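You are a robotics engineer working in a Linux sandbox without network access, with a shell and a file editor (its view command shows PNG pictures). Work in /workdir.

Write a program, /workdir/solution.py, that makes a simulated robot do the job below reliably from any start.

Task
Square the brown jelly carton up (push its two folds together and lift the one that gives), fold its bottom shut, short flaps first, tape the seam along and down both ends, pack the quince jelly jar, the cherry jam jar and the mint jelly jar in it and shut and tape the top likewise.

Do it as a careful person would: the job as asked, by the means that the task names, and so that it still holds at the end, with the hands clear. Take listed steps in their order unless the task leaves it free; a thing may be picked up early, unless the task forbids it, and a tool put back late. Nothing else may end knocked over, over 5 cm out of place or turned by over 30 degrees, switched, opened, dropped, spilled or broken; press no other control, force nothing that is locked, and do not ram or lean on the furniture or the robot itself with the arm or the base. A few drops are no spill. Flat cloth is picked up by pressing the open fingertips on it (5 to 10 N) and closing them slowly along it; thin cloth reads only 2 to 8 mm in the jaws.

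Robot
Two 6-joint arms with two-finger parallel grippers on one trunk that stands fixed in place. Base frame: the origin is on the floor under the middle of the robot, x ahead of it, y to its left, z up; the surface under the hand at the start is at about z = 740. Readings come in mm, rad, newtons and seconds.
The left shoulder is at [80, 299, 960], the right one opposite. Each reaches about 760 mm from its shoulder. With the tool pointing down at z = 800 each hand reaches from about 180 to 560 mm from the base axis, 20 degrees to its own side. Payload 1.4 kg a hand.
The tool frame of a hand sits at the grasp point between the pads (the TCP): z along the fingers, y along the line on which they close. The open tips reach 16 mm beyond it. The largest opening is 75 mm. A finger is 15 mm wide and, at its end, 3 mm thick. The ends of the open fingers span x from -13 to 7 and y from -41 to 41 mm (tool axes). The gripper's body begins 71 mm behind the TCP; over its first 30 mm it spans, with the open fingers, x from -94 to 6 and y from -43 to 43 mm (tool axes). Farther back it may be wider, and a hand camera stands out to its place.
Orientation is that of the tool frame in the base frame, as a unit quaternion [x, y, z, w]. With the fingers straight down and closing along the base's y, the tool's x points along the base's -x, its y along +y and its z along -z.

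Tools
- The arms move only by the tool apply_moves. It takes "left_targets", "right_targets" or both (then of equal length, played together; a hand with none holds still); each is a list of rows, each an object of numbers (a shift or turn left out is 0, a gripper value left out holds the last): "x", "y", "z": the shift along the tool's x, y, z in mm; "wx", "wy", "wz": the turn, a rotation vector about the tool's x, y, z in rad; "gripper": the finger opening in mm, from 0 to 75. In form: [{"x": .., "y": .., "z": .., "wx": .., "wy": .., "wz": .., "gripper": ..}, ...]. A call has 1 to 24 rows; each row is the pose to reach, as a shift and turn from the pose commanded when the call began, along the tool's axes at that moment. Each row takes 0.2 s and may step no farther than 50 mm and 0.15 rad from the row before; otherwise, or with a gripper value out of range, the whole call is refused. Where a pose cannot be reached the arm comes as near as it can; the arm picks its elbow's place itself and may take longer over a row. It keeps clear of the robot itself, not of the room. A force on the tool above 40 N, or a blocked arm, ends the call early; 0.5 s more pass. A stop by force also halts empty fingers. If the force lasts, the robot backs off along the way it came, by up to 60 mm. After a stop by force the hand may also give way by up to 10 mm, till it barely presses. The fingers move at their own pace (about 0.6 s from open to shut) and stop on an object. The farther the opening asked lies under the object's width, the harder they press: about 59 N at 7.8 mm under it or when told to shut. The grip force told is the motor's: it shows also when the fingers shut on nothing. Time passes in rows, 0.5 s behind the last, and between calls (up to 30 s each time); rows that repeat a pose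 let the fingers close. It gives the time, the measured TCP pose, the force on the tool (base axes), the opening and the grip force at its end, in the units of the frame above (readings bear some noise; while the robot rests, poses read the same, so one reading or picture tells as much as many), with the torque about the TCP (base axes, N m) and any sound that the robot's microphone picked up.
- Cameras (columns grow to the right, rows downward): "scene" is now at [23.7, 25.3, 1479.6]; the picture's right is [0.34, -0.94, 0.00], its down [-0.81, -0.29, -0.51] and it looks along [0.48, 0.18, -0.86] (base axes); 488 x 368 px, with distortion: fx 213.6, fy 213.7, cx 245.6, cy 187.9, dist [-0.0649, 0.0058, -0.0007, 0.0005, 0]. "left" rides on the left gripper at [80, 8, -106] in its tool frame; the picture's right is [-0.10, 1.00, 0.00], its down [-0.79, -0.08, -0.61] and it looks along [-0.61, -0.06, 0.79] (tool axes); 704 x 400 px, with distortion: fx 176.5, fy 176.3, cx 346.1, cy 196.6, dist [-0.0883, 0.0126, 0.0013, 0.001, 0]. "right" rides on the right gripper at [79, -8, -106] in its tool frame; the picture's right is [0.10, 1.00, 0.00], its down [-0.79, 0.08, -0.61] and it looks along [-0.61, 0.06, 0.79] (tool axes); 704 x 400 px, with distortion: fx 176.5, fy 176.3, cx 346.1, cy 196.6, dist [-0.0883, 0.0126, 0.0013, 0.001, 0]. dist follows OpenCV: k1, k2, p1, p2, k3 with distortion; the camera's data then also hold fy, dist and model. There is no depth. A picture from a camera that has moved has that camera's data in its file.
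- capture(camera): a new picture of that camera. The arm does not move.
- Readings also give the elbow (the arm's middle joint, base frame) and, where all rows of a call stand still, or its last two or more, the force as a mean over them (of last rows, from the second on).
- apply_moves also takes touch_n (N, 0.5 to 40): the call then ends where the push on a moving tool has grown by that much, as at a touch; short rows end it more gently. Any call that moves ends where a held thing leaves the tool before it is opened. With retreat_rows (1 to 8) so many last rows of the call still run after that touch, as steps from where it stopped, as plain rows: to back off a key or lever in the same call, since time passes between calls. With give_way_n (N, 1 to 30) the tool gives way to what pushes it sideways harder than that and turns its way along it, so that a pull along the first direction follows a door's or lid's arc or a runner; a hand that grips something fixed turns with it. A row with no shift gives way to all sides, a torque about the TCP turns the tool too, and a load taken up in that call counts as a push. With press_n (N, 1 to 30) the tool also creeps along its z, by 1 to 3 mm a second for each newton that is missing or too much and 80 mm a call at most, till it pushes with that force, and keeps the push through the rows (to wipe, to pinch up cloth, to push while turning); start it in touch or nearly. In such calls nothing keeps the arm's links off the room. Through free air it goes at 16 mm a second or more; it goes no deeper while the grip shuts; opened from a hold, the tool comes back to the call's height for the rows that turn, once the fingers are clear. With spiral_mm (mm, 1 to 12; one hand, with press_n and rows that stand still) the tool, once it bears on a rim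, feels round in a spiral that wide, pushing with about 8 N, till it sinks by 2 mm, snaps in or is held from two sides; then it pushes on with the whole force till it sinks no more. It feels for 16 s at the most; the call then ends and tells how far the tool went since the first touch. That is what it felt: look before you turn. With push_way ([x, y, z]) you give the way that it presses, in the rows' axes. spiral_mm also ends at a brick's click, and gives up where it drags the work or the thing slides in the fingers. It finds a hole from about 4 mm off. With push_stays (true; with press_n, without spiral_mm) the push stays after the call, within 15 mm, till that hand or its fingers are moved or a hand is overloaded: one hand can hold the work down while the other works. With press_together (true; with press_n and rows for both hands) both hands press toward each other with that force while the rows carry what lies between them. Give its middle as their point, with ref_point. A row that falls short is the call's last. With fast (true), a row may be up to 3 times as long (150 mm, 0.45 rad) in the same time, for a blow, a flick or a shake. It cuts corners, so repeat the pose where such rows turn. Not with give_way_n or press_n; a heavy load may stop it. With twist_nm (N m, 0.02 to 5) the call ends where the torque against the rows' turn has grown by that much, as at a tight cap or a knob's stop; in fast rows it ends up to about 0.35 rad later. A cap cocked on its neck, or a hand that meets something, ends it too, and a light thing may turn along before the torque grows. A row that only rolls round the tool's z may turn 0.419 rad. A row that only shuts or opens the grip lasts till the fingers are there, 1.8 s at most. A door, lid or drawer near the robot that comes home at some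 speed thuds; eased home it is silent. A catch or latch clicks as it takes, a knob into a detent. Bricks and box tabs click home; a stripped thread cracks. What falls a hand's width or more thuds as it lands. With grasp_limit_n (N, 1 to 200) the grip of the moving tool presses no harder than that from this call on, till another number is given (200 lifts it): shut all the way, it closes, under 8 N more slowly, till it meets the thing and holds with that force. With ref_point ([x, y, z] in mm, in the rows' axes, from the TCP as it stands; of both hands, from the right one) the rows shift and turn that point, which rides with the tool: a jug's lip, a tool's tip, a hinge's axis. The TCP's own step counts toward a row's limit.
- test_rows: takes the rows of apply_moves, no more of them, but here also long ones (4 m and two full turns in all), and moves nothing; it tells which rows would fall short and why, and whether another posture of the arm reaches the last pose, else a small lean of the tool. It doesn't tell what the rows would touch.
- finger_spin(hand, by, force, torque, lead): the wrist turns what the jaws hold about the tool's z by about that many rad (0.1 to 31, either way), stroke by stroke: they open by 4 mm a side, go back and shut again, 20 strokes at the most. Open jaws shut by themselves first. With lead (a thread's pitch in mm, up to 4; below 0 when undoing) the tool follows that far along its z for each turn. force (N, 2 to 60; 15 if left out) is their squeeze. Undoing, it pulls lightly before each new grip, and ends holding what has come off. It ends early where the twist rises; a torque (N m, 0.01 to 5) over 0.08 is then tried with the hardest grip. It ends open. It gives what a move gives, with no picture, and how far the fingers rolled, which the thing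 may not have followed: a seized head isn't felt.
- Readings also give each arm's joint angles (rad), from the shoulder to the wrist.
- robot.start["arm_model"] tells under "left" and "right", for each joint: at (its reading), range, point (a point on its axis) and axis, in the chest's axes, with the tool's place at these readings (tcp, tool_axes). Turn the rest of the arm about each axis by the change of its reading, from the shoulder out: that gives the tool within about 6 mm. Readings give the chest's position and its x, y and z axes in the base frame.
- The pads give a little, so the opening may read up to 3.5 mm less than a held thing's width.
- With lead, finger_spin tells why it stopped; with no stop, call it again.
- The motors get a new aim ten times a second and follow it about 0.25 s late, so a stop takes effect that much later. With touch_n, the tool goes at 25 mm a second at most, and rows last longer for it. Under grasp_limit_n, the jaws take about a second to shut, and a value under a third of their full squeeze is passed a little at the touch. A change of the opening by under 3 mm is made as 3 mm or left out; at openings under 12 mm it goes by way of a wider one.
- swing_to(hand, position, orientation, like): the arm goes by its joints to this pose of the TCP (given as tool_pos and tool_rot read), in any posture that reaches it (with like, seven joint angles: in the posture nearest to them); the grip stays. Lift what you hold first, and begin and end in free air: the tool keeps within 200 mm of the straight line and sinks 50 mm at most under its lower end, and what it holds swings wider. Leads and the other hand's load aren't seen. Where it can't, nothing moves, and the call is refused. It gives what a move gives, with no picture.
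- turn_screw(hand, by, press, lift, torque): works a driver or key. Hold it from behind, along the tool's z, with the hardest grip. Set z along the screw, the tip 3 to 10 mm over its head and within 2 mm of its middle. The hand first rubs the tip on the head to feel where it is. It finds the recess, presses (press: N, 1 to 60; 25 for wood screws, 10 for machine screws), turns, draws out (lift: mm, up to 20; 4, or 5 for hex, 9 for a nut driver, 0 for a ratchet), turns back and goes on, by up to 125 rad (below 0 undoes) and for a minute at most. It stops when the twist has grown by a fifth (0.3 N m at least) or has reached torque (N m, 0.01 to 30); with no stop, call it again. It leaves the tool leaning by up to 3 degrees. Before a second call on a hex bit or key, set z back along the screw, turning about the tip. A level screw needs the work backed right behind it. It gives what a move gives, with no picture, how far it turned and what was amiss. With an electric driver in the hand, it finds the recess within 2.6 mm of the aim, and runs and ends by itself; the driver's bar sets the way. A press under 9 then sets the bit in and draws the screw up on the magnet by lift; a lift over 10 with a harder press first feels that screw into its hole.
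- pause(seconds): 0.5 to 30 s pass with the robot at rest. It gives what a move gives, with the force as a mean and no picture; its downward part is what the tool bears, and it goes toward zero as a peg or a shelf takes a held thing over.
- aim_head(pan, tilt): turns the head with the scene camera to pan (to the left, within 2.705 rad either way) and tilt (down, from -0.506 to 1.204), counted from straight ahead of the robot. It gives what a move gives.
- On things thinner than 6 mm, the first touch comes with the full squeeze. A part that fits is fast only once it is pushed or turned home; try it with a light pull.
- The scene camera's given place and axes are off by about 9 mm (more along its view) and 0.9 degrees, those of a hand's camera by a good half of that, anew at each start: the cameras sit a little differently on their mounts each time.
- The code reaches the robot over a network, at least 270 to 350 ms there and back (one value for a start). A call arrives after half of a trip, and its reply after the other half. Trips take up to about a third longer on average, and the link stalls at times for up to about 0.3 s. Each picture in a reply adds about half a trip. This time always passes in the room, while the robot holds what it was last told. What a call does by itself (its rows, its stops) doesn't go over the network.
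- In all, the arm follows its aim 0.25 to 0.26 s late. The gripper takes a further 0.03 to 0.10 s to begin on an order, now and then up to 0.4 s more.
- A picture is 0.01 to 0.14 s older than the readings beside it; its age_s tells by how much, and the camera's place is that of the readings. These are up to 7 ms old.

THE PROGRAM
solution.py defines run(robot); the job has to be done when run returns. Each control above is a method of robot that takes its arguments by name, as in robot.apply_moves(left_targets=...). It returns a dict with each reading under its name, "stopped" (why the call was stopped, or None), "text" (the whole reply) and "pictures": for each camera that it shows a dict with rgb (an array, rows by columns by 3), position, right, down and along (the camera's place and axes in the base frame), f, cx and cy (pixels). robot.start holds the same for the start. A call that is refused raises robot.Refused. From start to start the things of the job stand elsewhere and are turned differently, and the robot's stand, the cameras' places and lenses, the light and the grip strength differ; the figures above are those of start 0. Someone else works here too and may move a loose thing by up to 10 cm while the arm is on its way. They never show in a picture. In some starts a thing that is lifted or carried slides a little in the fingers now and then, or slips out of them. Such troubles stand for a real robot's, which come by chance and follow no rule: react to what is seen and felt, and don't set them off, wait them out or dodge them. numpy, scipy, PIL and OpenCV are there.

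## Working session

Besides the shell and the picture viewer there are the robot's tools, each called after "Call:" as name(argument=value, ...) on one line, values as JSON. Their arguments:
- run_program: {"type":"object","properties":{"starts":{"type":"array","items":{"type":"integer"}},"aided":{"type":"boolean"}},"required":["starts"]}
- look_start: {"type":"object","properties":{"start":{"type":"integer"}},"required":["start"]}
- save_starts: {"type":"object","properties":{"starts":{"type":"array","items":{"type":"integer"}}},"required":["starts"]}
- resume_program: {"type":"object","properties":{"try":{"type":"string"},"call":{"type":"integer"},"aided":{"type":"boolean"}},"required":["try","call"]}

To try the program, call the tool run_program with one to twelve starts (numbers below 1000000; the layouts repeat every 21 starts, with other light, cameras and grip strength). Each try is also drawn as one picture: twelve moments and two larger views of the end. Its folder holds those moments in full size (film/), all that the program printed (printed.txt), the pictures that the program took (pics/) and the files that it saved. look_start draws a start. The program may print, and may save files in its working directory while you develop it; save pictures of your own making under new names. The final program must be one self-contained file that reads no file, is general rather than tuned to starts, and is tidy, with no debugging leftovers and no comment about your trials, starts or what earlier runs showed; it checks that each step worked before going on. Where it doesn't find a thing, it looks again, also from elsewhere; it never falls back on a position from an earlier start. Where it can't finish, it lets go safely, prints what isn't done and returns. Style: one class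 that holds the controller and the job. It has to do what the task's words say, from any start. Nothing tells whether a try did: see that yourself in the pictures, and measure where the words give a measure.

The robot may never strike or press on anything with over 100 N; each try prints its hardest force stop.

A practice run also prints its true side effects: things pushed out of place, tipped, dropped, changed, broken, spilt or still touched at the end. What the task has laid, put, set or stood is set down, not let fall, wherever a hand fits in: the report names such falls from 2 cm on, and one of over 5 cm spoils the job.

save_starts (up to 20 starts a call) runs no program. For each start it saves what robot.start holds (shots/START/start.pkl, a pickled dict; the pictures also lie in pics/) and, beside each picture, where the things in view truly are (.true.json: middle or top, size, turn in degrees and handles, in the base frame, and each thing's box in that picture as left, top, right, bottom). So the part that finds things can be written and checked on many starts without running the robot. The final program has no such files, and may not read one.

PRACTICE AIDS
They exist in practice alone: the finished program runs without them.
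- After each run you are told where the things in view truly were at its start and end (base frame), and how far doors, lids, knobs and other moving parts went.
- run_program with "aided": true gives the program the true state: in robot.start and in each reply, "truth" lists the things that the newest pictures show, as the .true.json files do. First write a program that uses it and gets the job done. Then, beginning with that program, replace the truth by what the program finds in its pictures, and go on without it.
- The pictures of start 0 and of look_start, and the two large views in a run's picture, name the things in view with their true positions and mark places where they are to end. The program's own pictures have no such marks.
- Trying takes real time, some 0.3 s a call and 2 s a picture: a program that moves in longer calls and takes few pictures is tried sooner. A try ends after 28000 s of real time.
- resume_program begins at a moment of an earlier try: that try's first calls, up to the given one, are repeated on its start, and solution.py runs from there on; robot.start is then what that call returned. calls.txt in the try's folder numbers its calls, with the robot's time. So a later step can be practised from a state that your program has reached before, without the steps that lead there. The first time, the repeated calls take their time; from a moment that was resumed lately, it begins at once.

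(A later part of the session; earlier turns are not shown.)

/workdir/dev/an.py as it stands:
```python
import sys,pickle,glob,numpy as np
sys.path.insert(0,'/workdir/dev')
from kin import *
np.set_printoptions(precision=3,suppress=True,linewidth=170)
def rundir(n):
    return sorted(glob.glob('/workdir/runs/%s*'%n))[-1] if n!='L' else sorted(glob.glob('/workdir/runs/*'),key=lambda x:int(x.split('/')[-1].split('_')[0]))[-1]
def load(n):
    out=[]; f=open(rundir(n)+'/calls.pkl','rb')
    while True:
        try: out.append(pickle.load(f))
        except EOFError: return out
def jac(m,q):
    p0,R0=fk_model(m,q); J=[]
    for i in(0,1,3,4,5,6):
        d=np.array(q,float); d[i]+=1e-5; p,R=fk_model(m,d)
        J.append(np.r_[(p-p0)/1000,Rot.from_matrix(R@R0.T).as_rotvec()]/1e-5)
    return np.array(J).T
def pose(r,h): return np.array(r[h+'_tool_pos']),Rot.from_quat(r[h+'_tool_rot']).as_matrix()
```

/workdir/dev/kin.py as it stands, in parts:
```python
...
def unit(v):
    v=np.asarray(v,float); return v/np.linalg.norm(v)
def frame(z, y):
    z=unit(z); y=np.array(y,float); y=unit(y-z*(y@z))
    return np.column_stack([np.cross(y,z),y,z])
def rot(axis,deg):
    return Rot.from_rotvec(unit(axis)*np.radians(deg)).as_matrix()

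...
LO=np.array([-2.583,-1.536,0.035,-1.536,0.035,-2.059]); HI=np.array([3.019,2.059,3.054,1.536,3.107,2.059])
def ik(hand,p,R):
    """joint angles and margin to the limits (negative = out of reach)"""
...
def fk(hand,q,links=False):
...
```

```bash
cd /workdir; cat > dev/arm.py <<'EOF'
KP=np.array([80,80,80,40,10,10.]); GIVE=np.radians([0.06,0.06,0.06,0.6,1.1,1.0])
def rv(v): return Rot.from_rotvec(v).as_matrix()
def axes(hand,q):
    s=1 if hand=='left' else -1
    p,R,(S,E,P,W)=fk(hand,q,True); az=-s*q[0]; n=np.array([-np.sin(az),np.cos(az),0]); d=unit(W-P)
    return p,R,np.array([[60,300*s,900],S,E,P,W,W]),np.array([[0,0,-s],n,n,n,s*np.cross(d,n),-s*R[:,2]])
def torques(hand,q,loads,own=False):
    """joint torques of forces [(point in tool axes, force in base axes)]"""
    p,R,O,A=axes(hand,q); tau=np.zeros(6)
    for pt,F in loads: tau+=(A*np.cross(p+R@np.asarray(pt,float)-O,F)).sum(1)/1000
    if own:
        for k,pt,m in((2,(O[1]+O[2])/2,1.4),(3,(O[2]+O[3])/2,1.0),(4,(O[3]+O[4])/2,.45),(5,O[4],.4),(6,O[4]+70*R[:,2],.7)):
            tau[:k]+=(A[:k]*np.cross(pt-O[:k],[0,0,-9.81*m])).sum(1)/1000
    return tau
class Model:
    def __init__(s,hand,x=None):
        s.h=hand; s.x=np.zeros(18) if x is None else np.array(x); s.o=np.array([60,300 if hand=='left' else -300,900.])
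    def pose(s,q,loads=()):
        p,R=fk(s.h,q+s.x[:6]+GIVE*torques(s.h,q,loads,True)); B=rv(s.x[9:12])
        return s.o+B@(p-s.o)+s.x[6:9],B@R
    def joints(s,p,R,loads=()):
        B=rv(s.x[9:12]); q0,m=ik(s.h,s.o+B.T@(p-s.x[6:9]-s.o),B.T@R)
        return q0-s.x[:6]-GIVE*torques(s.h,q0,loads,True),m
    def camera(s,q,mount,loads=()):
        p,R=s.pose(q,loads); return p+R@(mount[0]+s.x[12:15]),R@rv(s.x[15:18])@mount[1]
EOF
cat > dev/calib3.py <<'EOF'
import sys,json; sys.path.insert(0,'/workdir/dev')
from an import *
exec(open('/workdir/dev/arm.py').read())
from scipy.optimize import least_squares
D=pickle.load(open('/workdir/tmp/calib.pkl','rb')); out={}
SD=np.r_[[.035]*6,[5]*3,[.02]*3,[6]*3,[.008]*3]
for run,rows in D.items():
  for h in('left','right'):
    rs=[r for r in rows if r['h']==h and r['sd'].max()<4 and r['e']<0.45]
    mount=(rs[0]['R'].T@(rs[0]['t0']-rs[0]['p']),rs[0]['R'].T@rs[0]['R0'])
    def res(x):
        M=Model(h,x*SD); out=[]
        for r in rs:
            t,Rc=M.camera(r['q'],mount); dR=Rot.from_matrix(r['dR']@r['R0']@Rc.T).as_rotvec()
            out+=[r['t0']+r['dt']-t+np.cross(dR,np.array([450,0,750])-t),np.degrees(dR)*3]
        return np.r_[np.concatenate(out),x]
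    o=least_squares(res,np.zeros(18),loss='soft_l1',f_scale=2); e=o.fun[:-18].reshape(-1,6); x=o.x*SD
    print(run,h,'rms mm %.1f deg %.2f'%(np.sqrt((e[:,:3]**2).mean()),np.sqrt((e[:,3:]**2).mean())/3),np.degrees(x[:6]).round(1),x[6:9].round(1),np.degrees(x[9:12]).round(1),x[12:15].round(1),np.degrees(x[15:]).round(1),mount[0].round(1))
    out.setdefault(run.split('start')[1],{})[h]=x.tolist()
json.dump(out,open('/workdir/dev/cal.json','w'))
q=np.array([.3,.4,1.5,1,1.2,.5])
for h in('left','right'):
    p,R,O,A=axes(h,q)
    print(np.abs(np.array([Rot.from_matrix(fk(h,q+1e-5*e)[1]@R.T).as_rotvec()/1e-5 for e in np.eye(6)])-A).max())
EOF
python3 dev/calib3.py
cat > dev/base.py <<'EOF'
import json, pickle
HANDS=('left','right'); UP=np.array([0,0,1.])
class Rec:
    def __init__(s,robot):
        s._r=robot; s.start=robot.start; s.Refused=robot.Refused; s._f=open('calls.pkl','wb'); s.n=0
        s._dump('start',{},robot.start)
    def _dump(s,name,kw,r):
        pickle.dump((name,kw,r),s._f); s._f.flush()
    def __getattr__(s,name):
        def f(**kw):
            r=getattr(s._r,name)(**kw); s.n+=1; s._dump(name,kw,r); return r
        return f
class Base:
    def __init__(s, robot, cal=None, resume=None):
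        robot=Rec(robot); s.r=robot; s.last=robot.start; s.logf=open('log.txt','w'); s.take(robot.start)
        x=json.load(open('/workdir/dev/cal.json')).get(str(cal),{})
        s.model={h:Model(h,x.get(h)) for h in HANDS}; s.loads={h:[] for h in HANDS}; s.bias={h:np.zeros(6) for h in HANDS}; s.quiet=False
        if resume:
            import glob
            st=pickle.load(open(glob.glob('/workdir/runs/%s*/state_%s.pkl'%resume)[0],'rb')); s.cmd,s.goal,s.loads,s.bias,s.mem,s.r.n,s.last=st
        else:
            s.cmd={h:s.meas(h) for h in HANDS}; s.goal={h:s.pose(h) for h in HANDS}; s.mem={}
    def save(s,name):
        s.log('SAVE',name,'call',s.r.n); pickle.dump((s.cmd,s.goal,s.loads,s.bias,s.mem,s.r.n,s.last),open('state_%s.pkl'%name,'wb'))
    def log(s,*a):
        print(*a,file=s.logf,flush=True)
    def meas(s,h):
        return np.array(s.last[h+'_tool_pos']),Rot.from_quat(s.last[h+'_tool_rot']).as_matrix()
    def q(s,h): return ik(h,*s.meas(h))[0]
    def pose(s,h): return s.model[h].pose(s.q(h),s.loads[h])
    def force(s,h):
        q=s.q(h); tau=KP*(q-ik(h,*s.cmd[h])[0])-torques(h,q,s.loads[h])
        J=np.array([torques(h,q,[((0,0,10),e)]) for e in np.eye(3)]).T; W=1/np.array([.4,.5,.5,.2,.06,.06])
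        return np.linalg.lstsq(J*W[:,None],tau*W,rcond=None)[0]
    def report(s,hs):
        extra=[l for l in s.last['text'].split('\n') if not l.startswith(('left_','right_','chest','head','clock')) and 'joints allow' not in l]
        for h in hs:
            p,R=s.pose(h); pc,Rc=s.goal[h]
            if not s.quiet: s.log('#%d'%s.r.n,h[0],pc.round().astype(int),'err',(p-pc).round().astype(int),np.degrees(Rot.from_matrix(R@Rc.T).as_rotvec()).round().astype(int),'F',np.round(s.last[h+'_ft_force']).astype(int),s.force(h).round().astype(int),'g',s.last[h+'_grip_width'])
        if extra or s.last['stopped']: s.log('   !!',s.last['stopped'],extra)
    def path(s,paths,step=36,astep=0.12,**kw):
        """paths: hand -> list of (p,R,grip[,push]) waypoints of equal length; push = (point in tool axes, force exerted)"""
        hs=list(paths); cur={h:s.goal[h] for h in hs}; dense={h:[] for h in hs}
        for k in range(len(paths[hs[0]])):
            n=1
            for h in hs:
                p,R=paths[h][k][:2]
                n=max(n,np.ceil(np.linalg.norm(np.array(p)-cur[h][0])/step),np.ceil(Rot.from_matrix(cur[h][1].T@R).magnitude()/astep))
            n=int(n)
            for h in hs:
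                p,R,g=paths[h][k][:3]; p=np.array(p,float); p0,R0=cur[h]; w=Rot.from_matrix(R0.T@R).as_rotvec()
                loads=s.loads[h]+[(pt,-np.array(F,float)) for pt,F in paths[h][k][3:]]
                for i in range(1,n+1):
                    pp,RR=p0+(p-p0)*i/n,R0@rv(w*i/n); q,m=s.model[h].joints(pp,RR,loads)
                    q=q-torques(h,q,loads)/KP+s.bias[h]
                    m=min(m,(q-LO).min(),(HI-q).min())
                    if m<0: s.log('LIMIT',h,pp.round(),q.round(2),round(m,2)); q=np.clip(q,LO+.01,HI-.01)
                    dense[h].append((q,g))
                cur[h]=(p,R)
        rows={h:[] for h in hs}; prev={h:ik(h,*s.cmd[h])[0] for h in hs}
        for k in range(len(dense[hs[0]])):
            n=1
            for h in hs:
                a,b=fk(h,prev[h]),fk(h,dense[h][k][0])
                n=int(max(n,np.ceil(np.linalg.norm(a[0]-b[0])/45),np.ceil(Rot.from_matrix(a[1].T@b[1]).magnitude()/.14)))
            for h in hs:
                q,g=dense[h][k]; rows[h]+=[(*fk(h,prev[h]+(q-prev[h])*i/n),g) for i in range(1,n+1)]; prev[h]=q
        s.goal.update(cur); N=len(rows[hs[0]])
        for a in range(0,N,24):
            args={}
            for h in hs:
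                p0,R0=s.cmd[h]; args[h+'_targets']=L=[]
                for p,R,g in rows[h][a:a+24]:
                    row=dict(zip(['x','y','z','wx','wy','wz'],map(float,np.r_[R0.T@(p-p0),Rot.from_matrix(R0.T@R).as_rotvec()])))
                    if g is not None: row['gripper']=float(g)
                    L.append(row)
            s.last=s.r.apply_moves(**args,**kw); s.take(s.last)
            for h in hs: s.cmd[h]=rows[h][a:a+24][-1][:2]
            bad=s.last['stopped'] or 'out of reach' in s.last['text']
            if bad or a+24>=N: s.report(hs)
            if bad:
                for h in hs: s.cmd[h]=s.meas(h); s.goal[h]=s.pose(h)
                return False
        return True
    def joint(s,h,p,R,g=None,**kw):
        M=s.model[h]; q0=M.joints(*s.goal[h])[0]; q1,m=M.joints(np.array(p,float),R)
        if m<0: s.log('UNREACHABLE',h,p,q1); return False
        n=1
        while True:
            P=[M.pose(q0+(q1-q0)*i/n) for i in range(n+1)]
            if all(np.linalg.norm(a[0]-b[0])<42 and Rot.from_matrix(a[1].T@b[1]).magnitude()<0.13 for a,b in zip(P,P[1:])): break
            n+=1
        return s.path({h:[(*x,g) for x in P[1:]]},step=44,astep=0.135,**kw)
    def move(s,h,p,R=None,g=None,push=None,**kw):
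        return s.path({h:[(p,s.goal[h][1] if R is None else R,g)+((push,) if push else ())]},**kw)
    def settle(s,*hs):
        for h in hs: s.bias[h]=s.bias[h]+0.7*(s.model[h].joints(*s.goal[h],s.loads[h])[0]-s.q(h))
        s.path({h:[(*s.goal[h],None)] for h in hs})
    def grip(s,h,g,**kw):
        return s.path({h:[(*s.goal[h],g)]*2},**kw)
    def look(s,*cams):
        for cam in cams:
            r=s.r.capture(camera=cam); s.take(r)
        return r['pictures'][cam]
    def take(s,r):
        s.truth={t['name'].replace('brown jelly carton ','') :t for t in r.get('truth',[])}
    def angles(s):
        s.log('  ANG',' '.join('%s=%d'%(''.join(w[0] for w in k.split()),t['now']) for k,t in sorted(s.truth.items()) if 'now' in t),*[(t['centre'],t['yaw'],t['tilt']) for k,t in s.truth.items() if k=='brown jelly carton'])
DOWN=frame([0,0,-1],[0,1,0])
def carry(c,h,a,b,R=DOWN,R2=DOWN):
    c.joint(h,[*a,880],R,75); c.move(h,[*a,795]); c.grip(h,0,grasp_limit_n=25); c.move(h,[*a,880]); c.joint(h,[*b,880],R2); c.move(h,[*b,796],step=20); c.grip(h,75,grasp_limit_n=200); c.move(h,[*b,900])
EOF
cat > mk.sh <<'EOF'
#!/bin/bash
cd /workdir; (sed '/^if __name__/,$d' dev/kin.py; cat dev/arm.py dev/base.py; cat "$@") > solution.py; python3 -m py_compile solution.py
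EOF
cat > lg.sh <<'EOF'
#!/bin/bash
cat $(ls -dt /workdir/runs/${1:-}* | head -1)/log.txt
EOF
chmod +x lg.sh
cat > dev/e4.py <<'EOF'
def run(robot):
    c=Base(robot,6)
    c.r.aim_head(pan=0,tilt=1.0)
    c.quiet=True
    carry(c,'left',[517,249],[300,520],frame([0.2,0,-1],[0,1,0]),frame([0.2,0,-1],[0,1,0]))
    carry(c,'right',[336,-267],[270,-560])
    carry(c,'left',[635,-6],[400,520],frame([0.9,-0.5,-1],[0.5,1,0]),frame([1,0.25,-1],[-0.25,1,0]))
    c.quiet=False
    c.save('jars')
    yaw=np.radians(-104); u=np.array([np.cos(yaw),np.sin(yaw),0]); Z=UP; w=np.cross(Z,u)
    o=np.array([478,25,740.])
    def pose(s,tilt):
        t=np.radians(tilt); z=s*u*np.sin(t)-Z*np.cos(t); x=-w
        return np.column_stack([x,np.cross(z,x),z])
    RL=pose(1,40); RR=pose(-1,40)
    def tcp(tip,R): return tip-16*R[:,2]
    c.joint('left',tcp(o-125*u+60*Z,RL),RL,0); c.joint('right',tcp(o+275*u+60*Z,RR),RR,0)
    for z in(20,10,5,0,-10,-30,-3):
        c.path({'left':[(tcp(o-125*u+z*Z,RL),RL,0)],'right':[(tcp(o+275*u+z*Z,RR),RR,0)]})
    c.look('left','right','scene')
    for d in(15,25,35,45):
        c.path({'left':[(tcp(o-(125-d)*u-3*Z,RL),RL,0)],'right':[(tcp(o+(275-d)*u+2*Z,RR),RR,0)]}); c.angles()
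    c.look('left','right','scene'); c.save('push')
    for a in(3,6,10,20,30):
        t=np.radians(a)
        c.path({'right':[(tcp(o+110*u+125*u*np.cos(t)+150*Z*np.sin(t),RR),RR,0)]}); c.angles()
    c.look('left','right','scene')
EOF
./mk.sh dev/e4.py; python3 - <<'EOF'
import sys; sys.path.insert(0,'/workdir/dev')
from an import *
print(ik('left',[635,-6,795],frame([0.9,-0.5,-1],[0.5,1,0])),ik('left',[400,520,795],frame([1,0.25,-1],[-0.25,1,0])),ik('left',[517,249,880],frame([0.2,0,-1],[0,1,0])))
for t in (0,10,20,30,40,50,60,70,80):
    R=rot([0,1,0],-t)@frame([0,0,-1],[0,1,0])
    print(t,[max([0]+[x for x in range(200,900,5) if ik('left',[x,300,z],R)[1]>0.03])-60 for z in (795,880)])
EOF
```

```text
006_start6 left rms mm 1.1 deg 0.28 [-0.5  0.2 -0.6 -0.4 -2.6  4.9] [-3.6  7.  -4.6] [ 0.  -1.3  0.2] [ 5.7  4.6 -6.1] [-0.2  0.4 -0.2] [  78.9    7.7 -105.2]
006_start6 right rms mm 1.0 deg 0.42 [ 0.2 -0.1 -0.7  2.   1.1 -1.5] [ 6.7  2.9 -2.4] [-0.1 -0.5  0.1] [ 6.1 -0.2  0.6] [ 0.4  0.  -0.1] [  79.6   -8.3 -105.7]
006_start27 left rms mm 1.0 deg 0.35 [-0.6 -0.  -0.5 -0.4 -2.6  4.6] [-5.3  6.3 -3.2] [ 0.2 -1.2  0.2] [-7.6  3.2  5.3] [ 0.1 -0.  -0.2] [  80.3    7.5 -105.6]
006_start27 right rms mm 1.1 deg 0.41 [ 0.2  0.1 -0.9  2.1  1.1 -1.2] [ 6.4  2.9 -3.2] [-0.1 -0.6  0.1] [ 9.1 -1.5 -2. ] [ 0.2 -0.2 -0. ] [  79.5   -8.2 -105.9]
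006_start8 left rms mm 1.2 deg 0.40 [-0.6  0.3 -0.7  2.  -2.   2.3] [ 4.6  2.9 -4. ] [ 0.3 -1.3  0.2] [-12.2   4.4  10.5] [ 0.1 -0.6 -0.2] [  80.2    7.8 -106.3]
006_start8 right rms mm 0.9 deg 0.35 [ 0.4  0.4 -0.7  0.3  1.9 -2.2] [-0.5  4.3 -3.7] [-0.1 -1.2  0.1] [-1.8 -4.4 -1.2] [-0.4 -0.2 -0. ] [  79.3   -7.9 -105.7]
5.149880522026251e-12
5.149880522026251e-12
(array([0.484, 1.195, 0.868, 0.279, 1.554, 0.014]), np.float64(0.6273961516804943)) (array([-0.663,  0.412,  2.352, -0.378,  1.275, -0.3  ]), np.float64(0.701647821324983)) (array([0.109, 0.777, 1.131, 1.038, 1.592, 0.107]), np.float64(0.4977430927364379))
0 [485, 460]
10 [525, 505]
20 [570, 550]
30 [610, 595]
40 [650, 635]
50 [690, 680]
60 [720, 715]
70 [745, 740]
80 [755, 765]
```

Call:
run_program(starts=[6], aided=true)

```text
start 6: the program ran to its end; ended at 78 s after 51 calls; force stops 0; side effects: jelly carton is still touched; jelly carton right is still touched; picture: runs/007_start6/film.png
truly, at the start (base frame, mm): quince jelly jar middle [517.0, 249.0, 776.0], turned 7.0 degrees; brown jelly carton inside top [435.0, 36.0, 818.0], turned -104.0 degrees; cherry jam jar middle [635.0, -6.0, 776.0], turned -33.0 degrees; mint jelly jar middle [336.0, -267.0, 776.0], turned -78.0 degrees; brown jelly carton back bottom flap middle [356.0, -99.0, 751.0], turned to 0.0 degrees (shut 90.0, open 0.0); brown jelly carton left bottom flap middle [404.0, 80.0, 748.0], turned to 0.0 degrees (shut 90.0, open 0.0); brown jelly carton back wall middle [442.0, -121.0, 751.0], turned to 178.0 degrees (shut 90.0, open 0.0); brown jelly carton front bottom flap middle [392.0, 46.0, 742.0], turned to 0.0 degrees (shut 90.0, open 0.0); brown jelly carton left wall middle [487.0, 59.0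, 748.0], turned to 2.0 degrees (shut 90.0, open 0.0); brown jelly carton back top flap middle [528.0, -142.0, 751.0], turned to 0.0 degrees (shut 90.0, open 0.0); brown jelly carton left top flap middle [569.0, 38.0, 748.0], turned to 0.0 degrees (shut 90.0, open 0.0); blue tape gun middle [539.0, -406.0, 769.0], turned 10.0 degrees
truly, at the end (base frame, mm): quince jelly jar middle [457.0, 164.0, 767.0], turned -90.0 degrees; brown jelly carton inside top [434.0, 48.0, 834.0], turned -102.0 degrees; cherry jam jar middle [396.0, 519.0, 776.0], turned 10.0 degrees; mint jelly jar middle [330.0, -271.0, 776.0], turned -79.0 degrees; brown jelly carton left wall middle [482.0, 63.0, 759.0], turned to 2.0 degrees (shut 90.0, open 0.0); brown jelly carton right wall middle [436.0, -151.0, 788.0], turned to 2.0 degrees (shut 90.0, open 0.0); brown jelly carton left top flap middle [565.0, 45.0, 759.0], turned to -0.0 degrees (shut 90.0, open 0.0); brown jelly carton right bottom flap middle [353.0, -133.0, 788.0], turned to -0.0 degrees (shut 90.0, open 0.0); brown jelly carton back wall middle [444.0, -116.0, 789.0], turned to 178.0 degrees (shut 90.0, open 0.0); brown jelly carton left bottom flap middle [399.0, 81.0, 759.0], turned to 0.4 degrees (shut 90.0, open 0.0); brown jelly carton back bottom flap middle [357.0, -97.0, 789.0], turned to 0.0 degrees (shut 90.0, open 0.0); brown jelly carton back top flap middle [530.0, -135.0, 789.0], turned to 0.0 degrees (shut 90.0, open 0.0); brown jelly carton front bottom flap middle [388.0, 47.0, 758.0], turned to 0.0 degrees (shut 90.0, open 0.0); blue tape gun middle [539.0, -406.0, 769.0], turned 10.0 degrees; carton leaflet middle [861.0, -48.0, 873.0], turned -87.0 degrees
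truly, parts that move: brown jelly carton back bottom flap turns from 90 (shut) to 0 (open) degrees: 0 at the start, 0 to 0 on the way, 0 at the end; brown jelly carton left bottom flap turns from 90 (shut) to 0 (open) degrees: 0 at the start, 0 to 0.4 on the way, 0.4 at the end; brown jelly carton back wall turns from 90 (shut) to 0 (open) degrees: 178 at the start, 178 to 178 on the way, 178 at the end; brown jelly carton front bottom flap turns from 90 (shut) to 0 (open) degrees: 0 at the start, 0 to 0 on the way, 0 at the end; brown jelly carton left wall turns from 90 (shut) to 0 (open) degrees: 2 at the start, 2 to 2 on the way, 2 at the end; brown jelly carton back top flap turns from 90 (shut) to 0 (open) degrees: 0 at the start, 0 to 0 on the way, 0 at the end; brown jelly carton left top flap turns from 90 (shut) to 0 (open) degrees: 0 at the start, 0 to 0 on the way, -0 at the end; brown jelly carton right bottom flap turns from 90 (shut) to 0 (open) degrees: -0 at the start, -0 to -0 on the way, -0 at the end
```

```bash
cd /workdir; ./lg.sh; ./v.py L 3 0.8 '*'
```

```text
   !! stopped in row 1 (left hand): the held thing left the tool; the commanded pose is now the measured one ['stopped in row 1 (left hand): the held thing left the tool; the commanded pose is now the measured one']
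   !! stopped in row 3 (right hand): the held thing left the tool; the commanded pose is now the measured one ['stopped in row 3 (right hand): the held thing left the tool; the commanded pose is now the measured one']
SAVE jars call 25
UNREACHABLE left [510.7283073  156.26607091 812.25671109] [ 0.12098444  1.46527756  0.24485712  1.5619409   0.9161733  -0.26105892]
#26 r [ 409 -252  812] err [ 2 -1  1] [0 0 0] F [ 4 -2  0] [ 0 -1  0] g 0.0
#27 l [511 156 772] err [-5  1 -4] [0 1 0] F [-3  1  0] [ 5 -3 -4] g 0.0
#27 r [ 409 -252  772] err [ 2 -1  2] [0 0 0] F [-1  1  0] [-1 -1  1] g 0.0
#28 l [511 156 762] err [-1  0  2] [0 0 0] F [0 0 1] [ 4 -1 -2] g 0.0
#28 r [ 409 -252  762] err [ 1 -1  2] [0 0 0] F [0 0 2] [-1 -1  1] g 0.0
#29 l [511 156 757] err [-3  0 -2] [0 1 0] F [-3  0  1] [ 4 -2 -3] g 0.0
#29 r [ 409 -252  757] err [ 1 -1  2] [0 0 0] F [0 0 0] [-1 -1  1] g 0.0
#30 l [511 156 752] err [0 0 1] [0 0 0] F [-6  1  2] [0 0 0] g 0.0
#30 r [ 409 -252  752] err [ 1 -2  2] [0 0 0] F [ 1 -1  2] [-1 -2  2] g 0.0
#31 l [511 156 742] err [ 1  0 11] [0 0 0] F [6 0 2] [1 1 2] g 0.0
#31 r [ 409 -252  742] err [ 1 -1 11] [1 0 0] F [-2 -2  5] [-4 -4  6] g 0.0
LIMIT left [511. 156. 722.] [ 0.12  1.64  0.24  1.39  0.92 -0.26] -0.01
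#32 l [511 156 722] err [ 1  0 29] [-2  0  1] F [-4  3  8] [-1  3  7] g 0.0
#32 r [ 409 -252  722] err [ 1 -1 29] [ 4  0 -1] F [-6 -6 14] [-13 -12  18] g 0.0
#33 l [511 156 749] err [0 0 4] [-2  1  1] F [-4  1  3] [ 2 -1  1] g 0.0
#33 r [ 409 -252  749] err [1 0 5] [ 2  0 -1] F [ 1 -2  0] [-2 -2  5] g 0.0
#37 l [507 142 749] err [3 6 4] [-1  0  1] F [-8  2  1] [0 1 3] g 0.0
#37 r [ 413 -237  754] err [ 0 -1  0] [1 0 0] F [ 2 -1  0] [0 0 1] g 0.0
  ANG bbf=0 btf=0 bw=178 fbf=0 lbf=0 ltf=0 lw=2 rbf=0
#38 l [505 132 749] err [4 9 5] [-1  0  1] F [4 3 3] [0 2 3] g 0.0
#38 r [ 415 -228  754] err [-2 -7  0] [ 0  1 -1] F [ 0 -4  2] [-3 -4  4] g 0.0
  ANG bbf=0 btf=0 bw=178 fbf=0 lbf=0 ltf=0 lw=2 rbf=0
#39 l [502 122 749] err [ 6 18  5] [1 0 2] F [-4  5  4] [-1  5  5] g 0.0
#39 r [ 417 -218  754] err [ -5 -16   0] [-1  2 -2] F [-2 -9  5] [ -7 -10   9] g 0.0
  ANG bbf=0 btf=0 bw=178 fbf=0 lbf=0 ltf=0 lw=2 rbf=0
#40 l [500 113 749] err [ 9 26  5] [ 2 -1  2] F [-2  9  4] [0 6 5] g 0.0
#40 r [ 420 -208  754] err [ -7 -24   0] [-2  2 -2] F [ -4 -14   9] [-11 -14  13] g 0.0
  ANG bbf=0 btf=0 bw=178 fbf=0 lbf=0 ltf=0 lw=2 rbf=0
SAVE push call 43
#44 r [ 419 -213  760] err [ -6 -20  -5] [-2  2 -2] F [  0 -10   2] [ -7 -10   7] g 0.0
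  ANG bbf=0 btf=0 bw=178 fbf=0 lbf=0 ltf=0 lw=2 rbf=0
#45 r [ 419 -212  768] err [ -6 -21 -12] [-4  2 -2] F [ 0 -7 -2] [-4 -7  2] g 0.0
  ANG bbf=0 btf=0 bw=178 fbf=0 lbf=0 ltf=0 lw=2 rbf=0
#46 r [ 419 -211  778] err [ -6 -21 -14] [-5  1 -1] F [-3 -6 -2] [-3 -7  1] g 0.0
  ANG bbf=0 btf=0 bw=178 fbf=0 lbf=0 ltf=0 lw=2 rbf=0
#47 r [ 420 -206  804] err [ -6 -25 -15] [-5  1 -1] F [  2 -10  -1] [-4 -8  2] g 0.0
  ANG bbf=0 btf=0 bw=178 fbf=0 lbf=0 ltf=0 lw=2 rbf=0
#48 r [ 423 -197  827] err [ -7 -31 -16] [-7  2 -2] F [-3 -9 -1] [ -7 -11   3] g 0.0
  ANG bbf=0 btf=0 bw=178 fbf=0 lbf=0 ltf=0 lw=2 rbf=0
/workdir/runs/007_start6 9 (960, 1689, 3)
```

View /workdir/tmp/m.png

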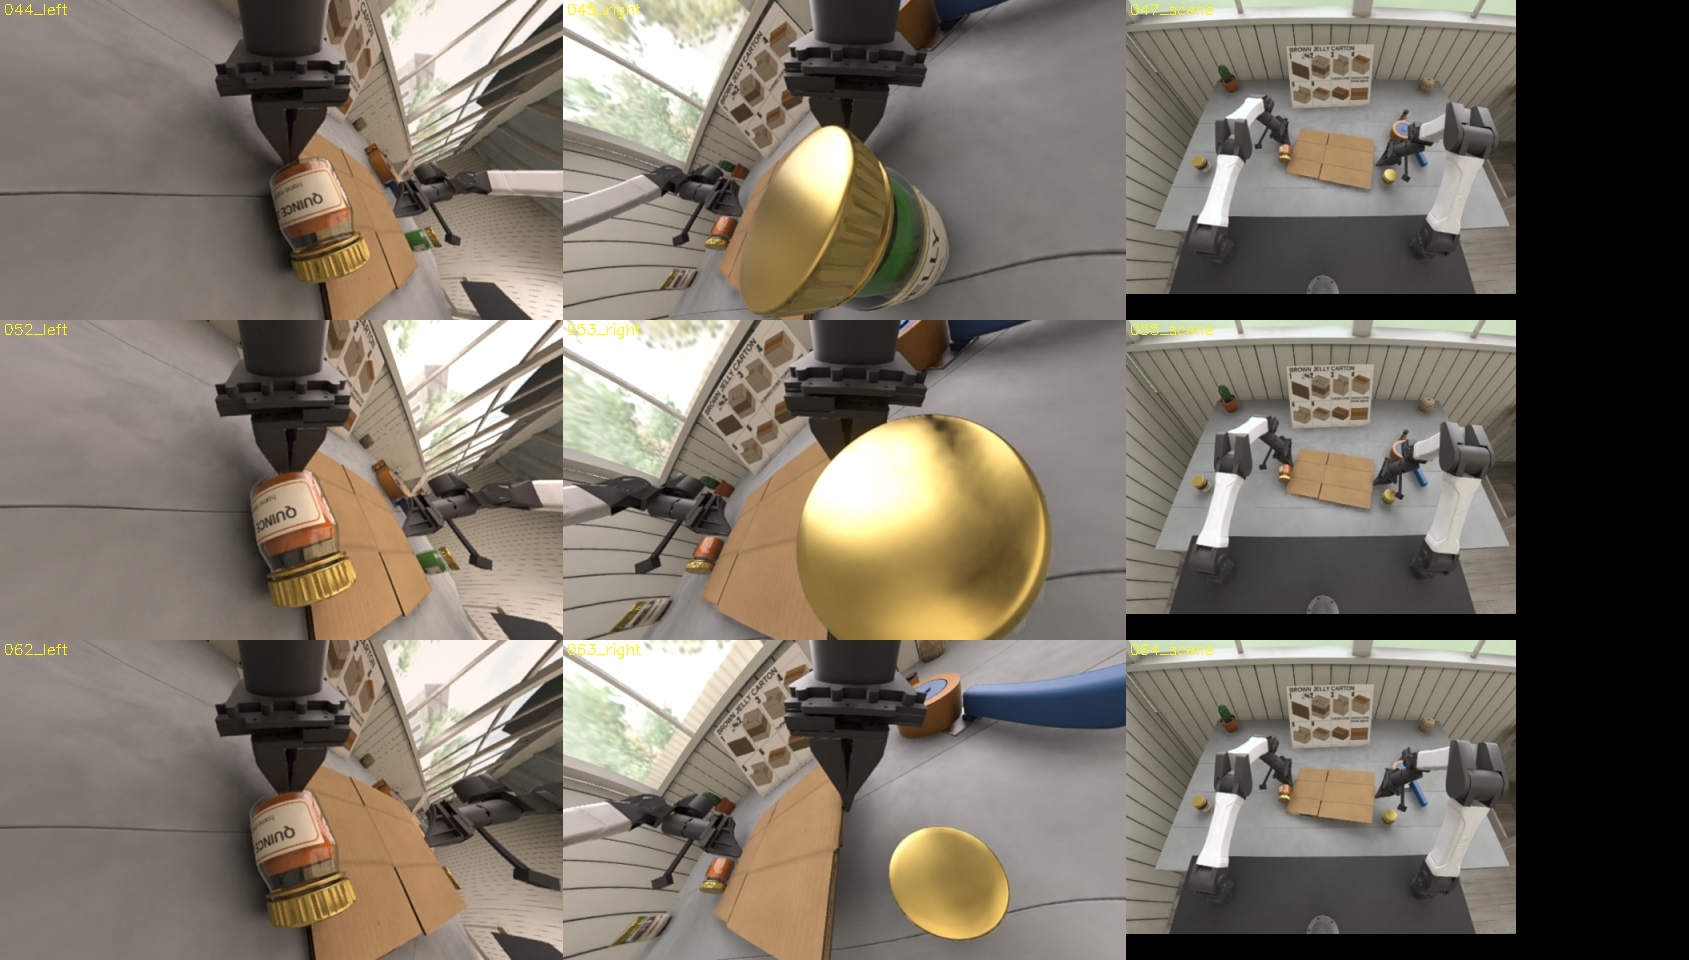

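```bash
cd /workdir; python3 - <<'EOF'
import sys; sys.path.insert(0,'/workdir/dev')
from an import *
C=load('007')
for i,(n,kw,r) in enumerate(C[:26]):
    if n=='apply_moves':
        h='left' if 'left_targets' in kw else 'right'
        print(i,h,r['clock'],r[h+'_tool_pos'],r[h+'_grip_width'],r[h+'_finger_force'],r[h+'_ft_force'],[ (t['centre'],t['tilt']) for t in r['truth'] if 'jar' in t['name'] and np.linalg.norm(np.array(t['centre'])-r[h+'_tool_pos'])<150])
exec(open('/workdir/dev/arm.py').read())
X={h:[] for h in('left','right')}; cmd=None
import pickle
st=pickle.load(open(rundir('007')+'/state_jars.pkl','rb')); cmd=dict(st[0])
for n,kw,r in C[26:]:
    if n!='apply_moves': continue
    for h in X:
        if h+'_targets' in kw:
            row=kw[h+'_targets'][-1]; c=cmd[h]
            cmd[h]=(c[0]+c[1]@[row['x'],row['y'],row['z']],c[1]@Rot.from_rotvec([row['wx'],row['wy'],row['wz']]).as_matrix())
            q=ik(h,*pose(r,h))[0]; F=np.array(r[h+'_ft_force'])
            X[h].append((q-ik(h,*cmd[h])[0],torques(h,q,[((0,0,14),F)])))
for h in X:
    A=np.array(X[h]); print(h,[np.polyfit(A[:,0,i],A[:,1,i],1).round(1) for i in range(6)],[np.corrcoef(A[:,0,i],A[:,1,i])[0,1].round(2) for i in range(6)])
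EOF
./v.py 007 2 2.5 044:280,170,500,370 045:290,130,580,400
```

```text
2 left 3.5 [517.2, 245.8, 879.9] 74.9 0.1 [5.2, -1.0, 1.4] [([517.0, 249.0, 776.0], 0)]
3 left 5.0 [518.9, 247.0, 798.1] 74.9 0.1 [0.5, -1.2, 1.9] [([517.0, 249.0, 776.0], 0)]
4 left 7.2 [518.5, 247.7, 795.8] 52.8 25.1 [-2.1, 0.6, -0.3] [([517.0, 248.0, 776.0], 0)]
5 left 8.6 [519.3, 248.9, 874.7] 47.9 0.1 [6.8, -1.5, -0.2] [([501.0, 248.0, 782.0], 24)]
6 left 9.9 [519.0, 250.0, 874.6] 22.0 0.0 [0.5, -0.2, 0.9] [([455.0, 248.0, 767.0], 90)]
7 left 14.3 [300.6, 520.1, 801.9] 0.0 0.1 [-0.1, -0.5, 0.3] []
8 left 16.2 [300.2, 519.0, 800.3] 74.9 0.1 [1.6, 0.2, 1.2] []
9 left 17.6 [299.9, 518.1, 899.5] 74.9 0.1 [-1.2, -1.5, -2.1] []
10 right 19.4 [333.0, -266.3, 876.8] 74.9 0.1 [3.0, 0.0, 0.6] [([336.0, -267.0, 776.0], 0)]
11 right 20.9 [332.5, -266.5, 797.5] 74.9 0.1 [-0.1, 0.0, 1.2] [([336.0, -267.0, 776.0], 0)]
12 right 23.1 [331.7, -265.7, 796.1] 52.8 23.9 [2.3, -0.3, 2.3] [([336.0, -267.0, 776.0], 0)]
13 right 24.8 [333.5, -265.7, 875.8] 36.4 0.2 [0.0, -1.1, 0.0] [([330.0, -271.0, 776.0], 0)]
14 right 27.3 [268.3, -565.7, 880.5] 0.0 0.1 [2.8, -2.9, 0.2] []
15 right 29.1 [266.9, -565.9, 797.7] 0.0 0.0 [1.0, -0.3, 1.9] []
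16 right 30.8 [267.3, -563.9, 795.9] 74.9 0.2 [-1.0, 0.3, 0.0] []
17 right 32.2 [265.1, -562.5, 895.6] 74.9 0.1 [0.5, 0.5, -2.0] []
18 left 37.4 [641.6, -15.0, 883.5] 74.9 0.0 [7.1, -4.1, -0.4] [([635.0, -6.0, 776.0], 0)]
19 left 38.8 [636.6, -11.5, 795.2] 74.9 0.2 [0.9, -0.3, 0.6] [([635.0, -6.0, 776.0], 0)]
20 left 41.1 [639.2, -11.5, 797.8] 52.1 23.6 [1.6, -0.2, 1.5] [([634.0, -7.0, 776.0], 0)]
21 left 42.5 [631.5, -6.2, 845.3] 52.1 23.8 [1.3, -0.7, -2.5] [([624.0, -2.0, 823.0], 4)]
22 left 47.0 [391.7, 514.6, 862.1] 49.0 23.4 [3.7, 0.8, -2.8] [([389.0, 513.0, 842.0], 4)]
23 left 48.9 [398.9, 518.0, 795.2] 49.0 23.7 [-2.2, 0.0, 3.7] [([396.0, 518.0, 776.0], 1)]
24 left 50.3 [398.7, 518.4, 795.4] 74.9 0.1 [-0.6, -0.1, 0.4] [([396.0, 519.0, 776.0], 0)]
25 left 51.7 [400.2, 517.7, 893.5] 74.9 0.0 [-0.5, -0.3, -1.1] [([396.0, 519.0, 776.0], 0)]
left [array([71.9,  0.2]), array([18.4,  0. ]), array([-1.1,  0.2]), array([7. , 0.8]), array([14.7,  0.1]), array([8.7, 0. ])] [np.float64(0.88), np.float64(0.4), np.float64(-0.05), np.float64(0.22), np.float64(0.79), np.float64(0.7)]
right [array([74.9, -0.1]), array([51.6, -0.3]), array([42.3, -0.3]), array([20.3, -0.4]), array([13.9,  0.1]), array([12.5,  0. ])] [np.float64(0.96), np.float64(0.86), np.float64(0.41), np.float64(0.76), np.float64(0.9), np.float64(0.9)]
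/workdir/runs/007_start6 2 (675, 1450, 3)
```

View /workdir/tmp/m.png

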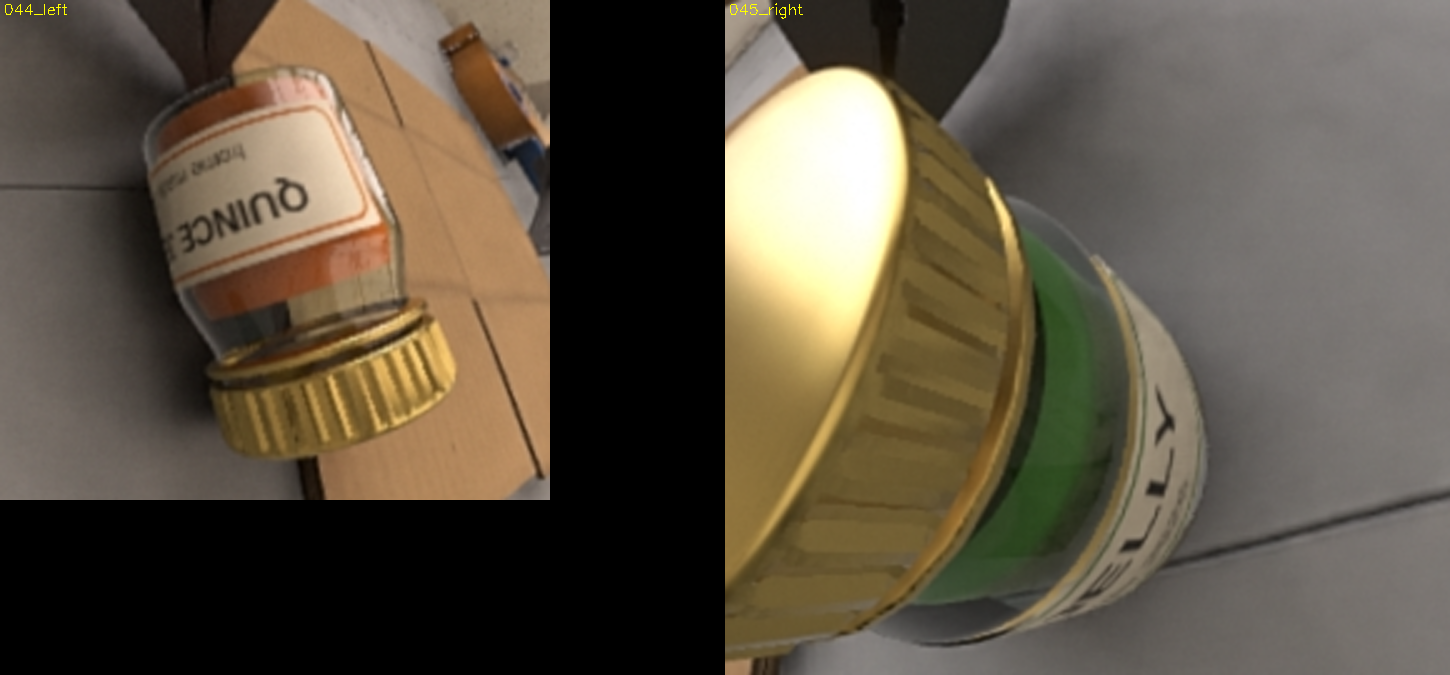

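```bash
cd /workdir; sed -i 's/^KP=np.array(\[80,80,80,40,10,10.\])/KP=np.array([80,80,80,20,14,12.])/' dev/arm.py; python3 - <<'EOF'
s=open('dev/base.py').read()
i=s.index('def carry')
s=s[:i]+'''def carry(c,h,a,b,R=DOWN,R2=DOWN,z=775):
    c.joint(h,[*a,880],R,75); c.move(h,[*a,z]); c.grip(h,0,grasp_limit_n=35); c.move(h,[*a,880]); c.joint(h,[*b,880],R2); c.log('grip',c.last[h+'_grip_width']); c.move(h,[*b,z+1],step=20); c.grip(h,75,grasp_limit_n=200); c.move(h,[*b,900])
def side(s,tilt,u=np.array([0,-1.,0])):
    t=np.radians(tilt); z=s*u*np.sin(t)-UP*np.cos(t); x=-np.cross(UP,u)
    return np.column_stack([x,np.cross(z,x),z])
def tcp(tip,R): return np.array(tip,float)-16*R[:,2]
TIP=(0,0,15)
'''
open('dev/base.py','w').write(s)
EOF
cat > dev/e4.py <<'EOF'
def run(robot):
    c=Base(robot,6)
    c.r.aim_head(pan=0,tilt=1.0)
    c.quiet=True
    carry(c,'left',[517,249],[300,560],frame([0.2,0,-1],[0,1,0]),frame([0.2,0,-1],[0,1,0]))
    carry(c,'right',[336,-267],[270,-600],z=808)
    carry(c,'left',[635,-6],[400,560],frame([0.9,-0.5,-1],[0.5,1,0]),frame([1,0.25,-1],[-0.25,1,0]))
    c.quiet=False
    def at(o,yaw,x,z): return np.array([*o,740.])+rot(UP,yaw)@[x,0,z]
    R=frame([0.2,0,-1],[0,1,0]); loc={'left':(-60,8),'right':(210,12)}
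    for h in HANDS: c.joint(h,tcp(at((478,25),-104,loc[h][0],70),R),R,0)
    P=(TIP,[0,0,-6])
    c.path({h:[(tcp(at((478,25),-104,*loc[h]),R),R,0),(tcp(at((478,25),-104,*loc[h]),R),R,0,P)] for h in HANDS},step=20)
    c.look('scene'); c.angles()
    c.path({h:[(tcp(at((400,75),-90,*loc[h]),R),R,0,P)] for h in HANDS},step=10); c.angles()
    c.path({h:[(tcp(at((400,75),-90,loc[h][0],70),R),R,0)] for h in HANDS}); c.look('scene'); c.angles()
    c.save('slid')
    t=c.truth['back wall']; t2=c.truth['left wall']; u=np.array(t['pivot'])-t2['centre']; u[2]=0; u=unit(u); o=np.array(t2['centre'])+35*u; o[2]=740
    RL=side(1,50,u); RR=side(-1,50,u)
    c.joint('left',tcp(o-125*u+50*UP,RL),RL,0); c.joint('right',tcp(o+275*u+50*UP,RR),RR,0)
    c.path({'left':[(tcp(o-125*u+1*UP,RL),RL,0)],'right':[(tcp(o+275*u+6*UP,RR),RR,0)]}); c.settle(*HANDS)
    c.look('left','right','scene'); c.save('ready')
    for f in(2,6,10,14,18,22,26,30,34):
        c.path({'left':[(tcp(o-111*u+1*UP,RL),RL,0,(TIP,f*u))],'right':[(tcp(o+261*u+6*UP,RR),RR,0,(TIP,-f*u))]}); c.angles()
        if c.truth['left wall']['now']>8: break
    c.look('left','right','scene'); c.save('push')
EOF
./mk.sh dev/e4.py
```

```text
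(no output)
```

Call:
run_program(starts=[6], aided=true)

```text
start 6: the program ran to its end; ended at 86 s after 51 calls; force stops 0; side effects: jelly carton is still touched; jelly carton left is still touched; jelly carton right is still touched; picture: runs/008_start6/film.png
truly, at the start (base frame, mm): quince jelly jar middle [517.0, 249.0, 776.0], turned 7.0 degrees; brown jelly carton inside top [435.0, 36.0, 818.0], turned -104.0 degrees; cherry jam jar middle [635.0, -6.0, 776.0], turned -33.0 degrees; mint jelly jar middle [336.0, -267.0, 776.0], turned -78.0 degrees; brown jelly carton back bottom flap middle [356.0, -99.0, 751.0], turned to 0.0 degrees (shut 90.0, open 0.0); brown jelly carton left bottom flap middle [404.0, 80.0, 748.0], turned to 0.0 degrees (shut 90.0, open 0.0); brown jelly carton back wall middle [442.0, -121.0, 751.0], turned to 178.0 degrees (shut 90.0, open 0.0); brown jelly carton front bottom flap middle [392.0, 46.0, 742.0], turned to 0.0 degrees (shut 90.0, open 0.0); brown jelly carton left wall middle [487.0, 59.0, 748.0], turned to 2.0 degrees (shut 90.0, open 0.0); brown jelly carton back top flap middle [528.0, -142.0, 751.0], turned to 0.0 degrees (shut 90.0, open 0.0); brown jelly carton left top flap middle [569.0, 38.0, 748.0], turned to 0.0 degrees (shut 90.0, open 0.0); blue tape gun middle [539.0, -406.0, 769.0], turned 10.0 degrees
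truly, at the end (base frame, mm): brown jelly carton middle [411.0, 65.0, 742.0], turned -90.0 degrees; quince jelly jar middle [300.0, 559.0, 776.0], turned 7.0 degrees; brown jelly carton inside top [366.0, 65.0, 818.0], turned -90.0 degrees; cherry jam jar middle [397.0, 558.0, 776.0], turned 8.0 degrees; mint jelly jar middle [273.0, -598.0, 776.0], turned -79.0 degrees; brown jelly carton right wall middle [411.0, -120.0, 744.0], turned to 2.0 degrees (shut 90.0, open 0.0); brown jelly carton left wall middle [410.0, 100.0, 748.0], turned to 2.0 degrees (shut 90.0, open 0.0); brown jelly carton right bottom flap middle [326.0, -120.0, 744.0], turned to 0.0 degrees (shut 90.0, open 0.0); brown jelly carton back wall middle [411.0, -85.0, 751.0], turned to 178.0 degrees (shut 90.0, open 0.0); brown jelly carton left bottom flap middle [326.0, 100.0, 748.0], turned to 0.0 degrees (shut 90.0, open 0.0); brown jelly carton left top flap middle [495.0, 100.0, 748.0], turned to -0.0 degrees (shut 90.0, open 0.0); brown jelly carton back top flap middle [500.0, -85.0, 751.0], turned to 0.0 degrees (shut 90.0, open 0.0); brown jelly carton back bottom flap middle [322.0, -85.0, 751.0], turned to 0.0 degrees (shut 90.0, open 0.0); brown jelly carton front bottom flap middle [322.0, 65.0, 742.0], turned to 0.1 degrees (shut 90.0, open 0.0); brown jelly carton front top flap middle [499.0, 65.0, 742.0], turned to 0.0 degrees (shut 90.0, open 0.0); blue tape gun middle [539.0, -406.0, 769.0], turned 10.0 degrees
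truly, parts that move: brown jelly carton back bottom flap turns from 90 (shut) to 0 (open) degrees: 0 at the start, 0 to 0 on the way, 0 at the end; brown jelly carton left bottom flap turns from 90 (shut) to 0 (open) degrees: 0 at the start, 0 to 0 on the way, 0 at the end; brown jelly carton back wall turns from 90 (shut) to 0 (open) degrees: 178 at the start, 177.4 to 178 on the way, 178 at the end; brown jelly carton front bottom flap turns from 90 (shut) to 0 (open) degrees: 0 at the start, 0 to 0.1 on the way, 0.1 at the end; brown jelly carton left wall turns from 90 (shut) to 0 (open) degrees: 2 at the start, 2 to 2.6 on the way, 2 at the end; brown jelly carton back top flap turns from 90 (shut) to 0 (open) degrees: 0 at the start, 0 to 0 on the way, 0 at the end; brown jelly carton left top flap turns from 90 (shut) to 0 (open) degrees: 0 at the start, 0 to 0 on the way, -0 at the end; brown jelly carton front top flap turns from 90 (shut) to 0 (open) degrees: 0.1 at the start, 0 to 0.1 on the way, 0 at the end
```

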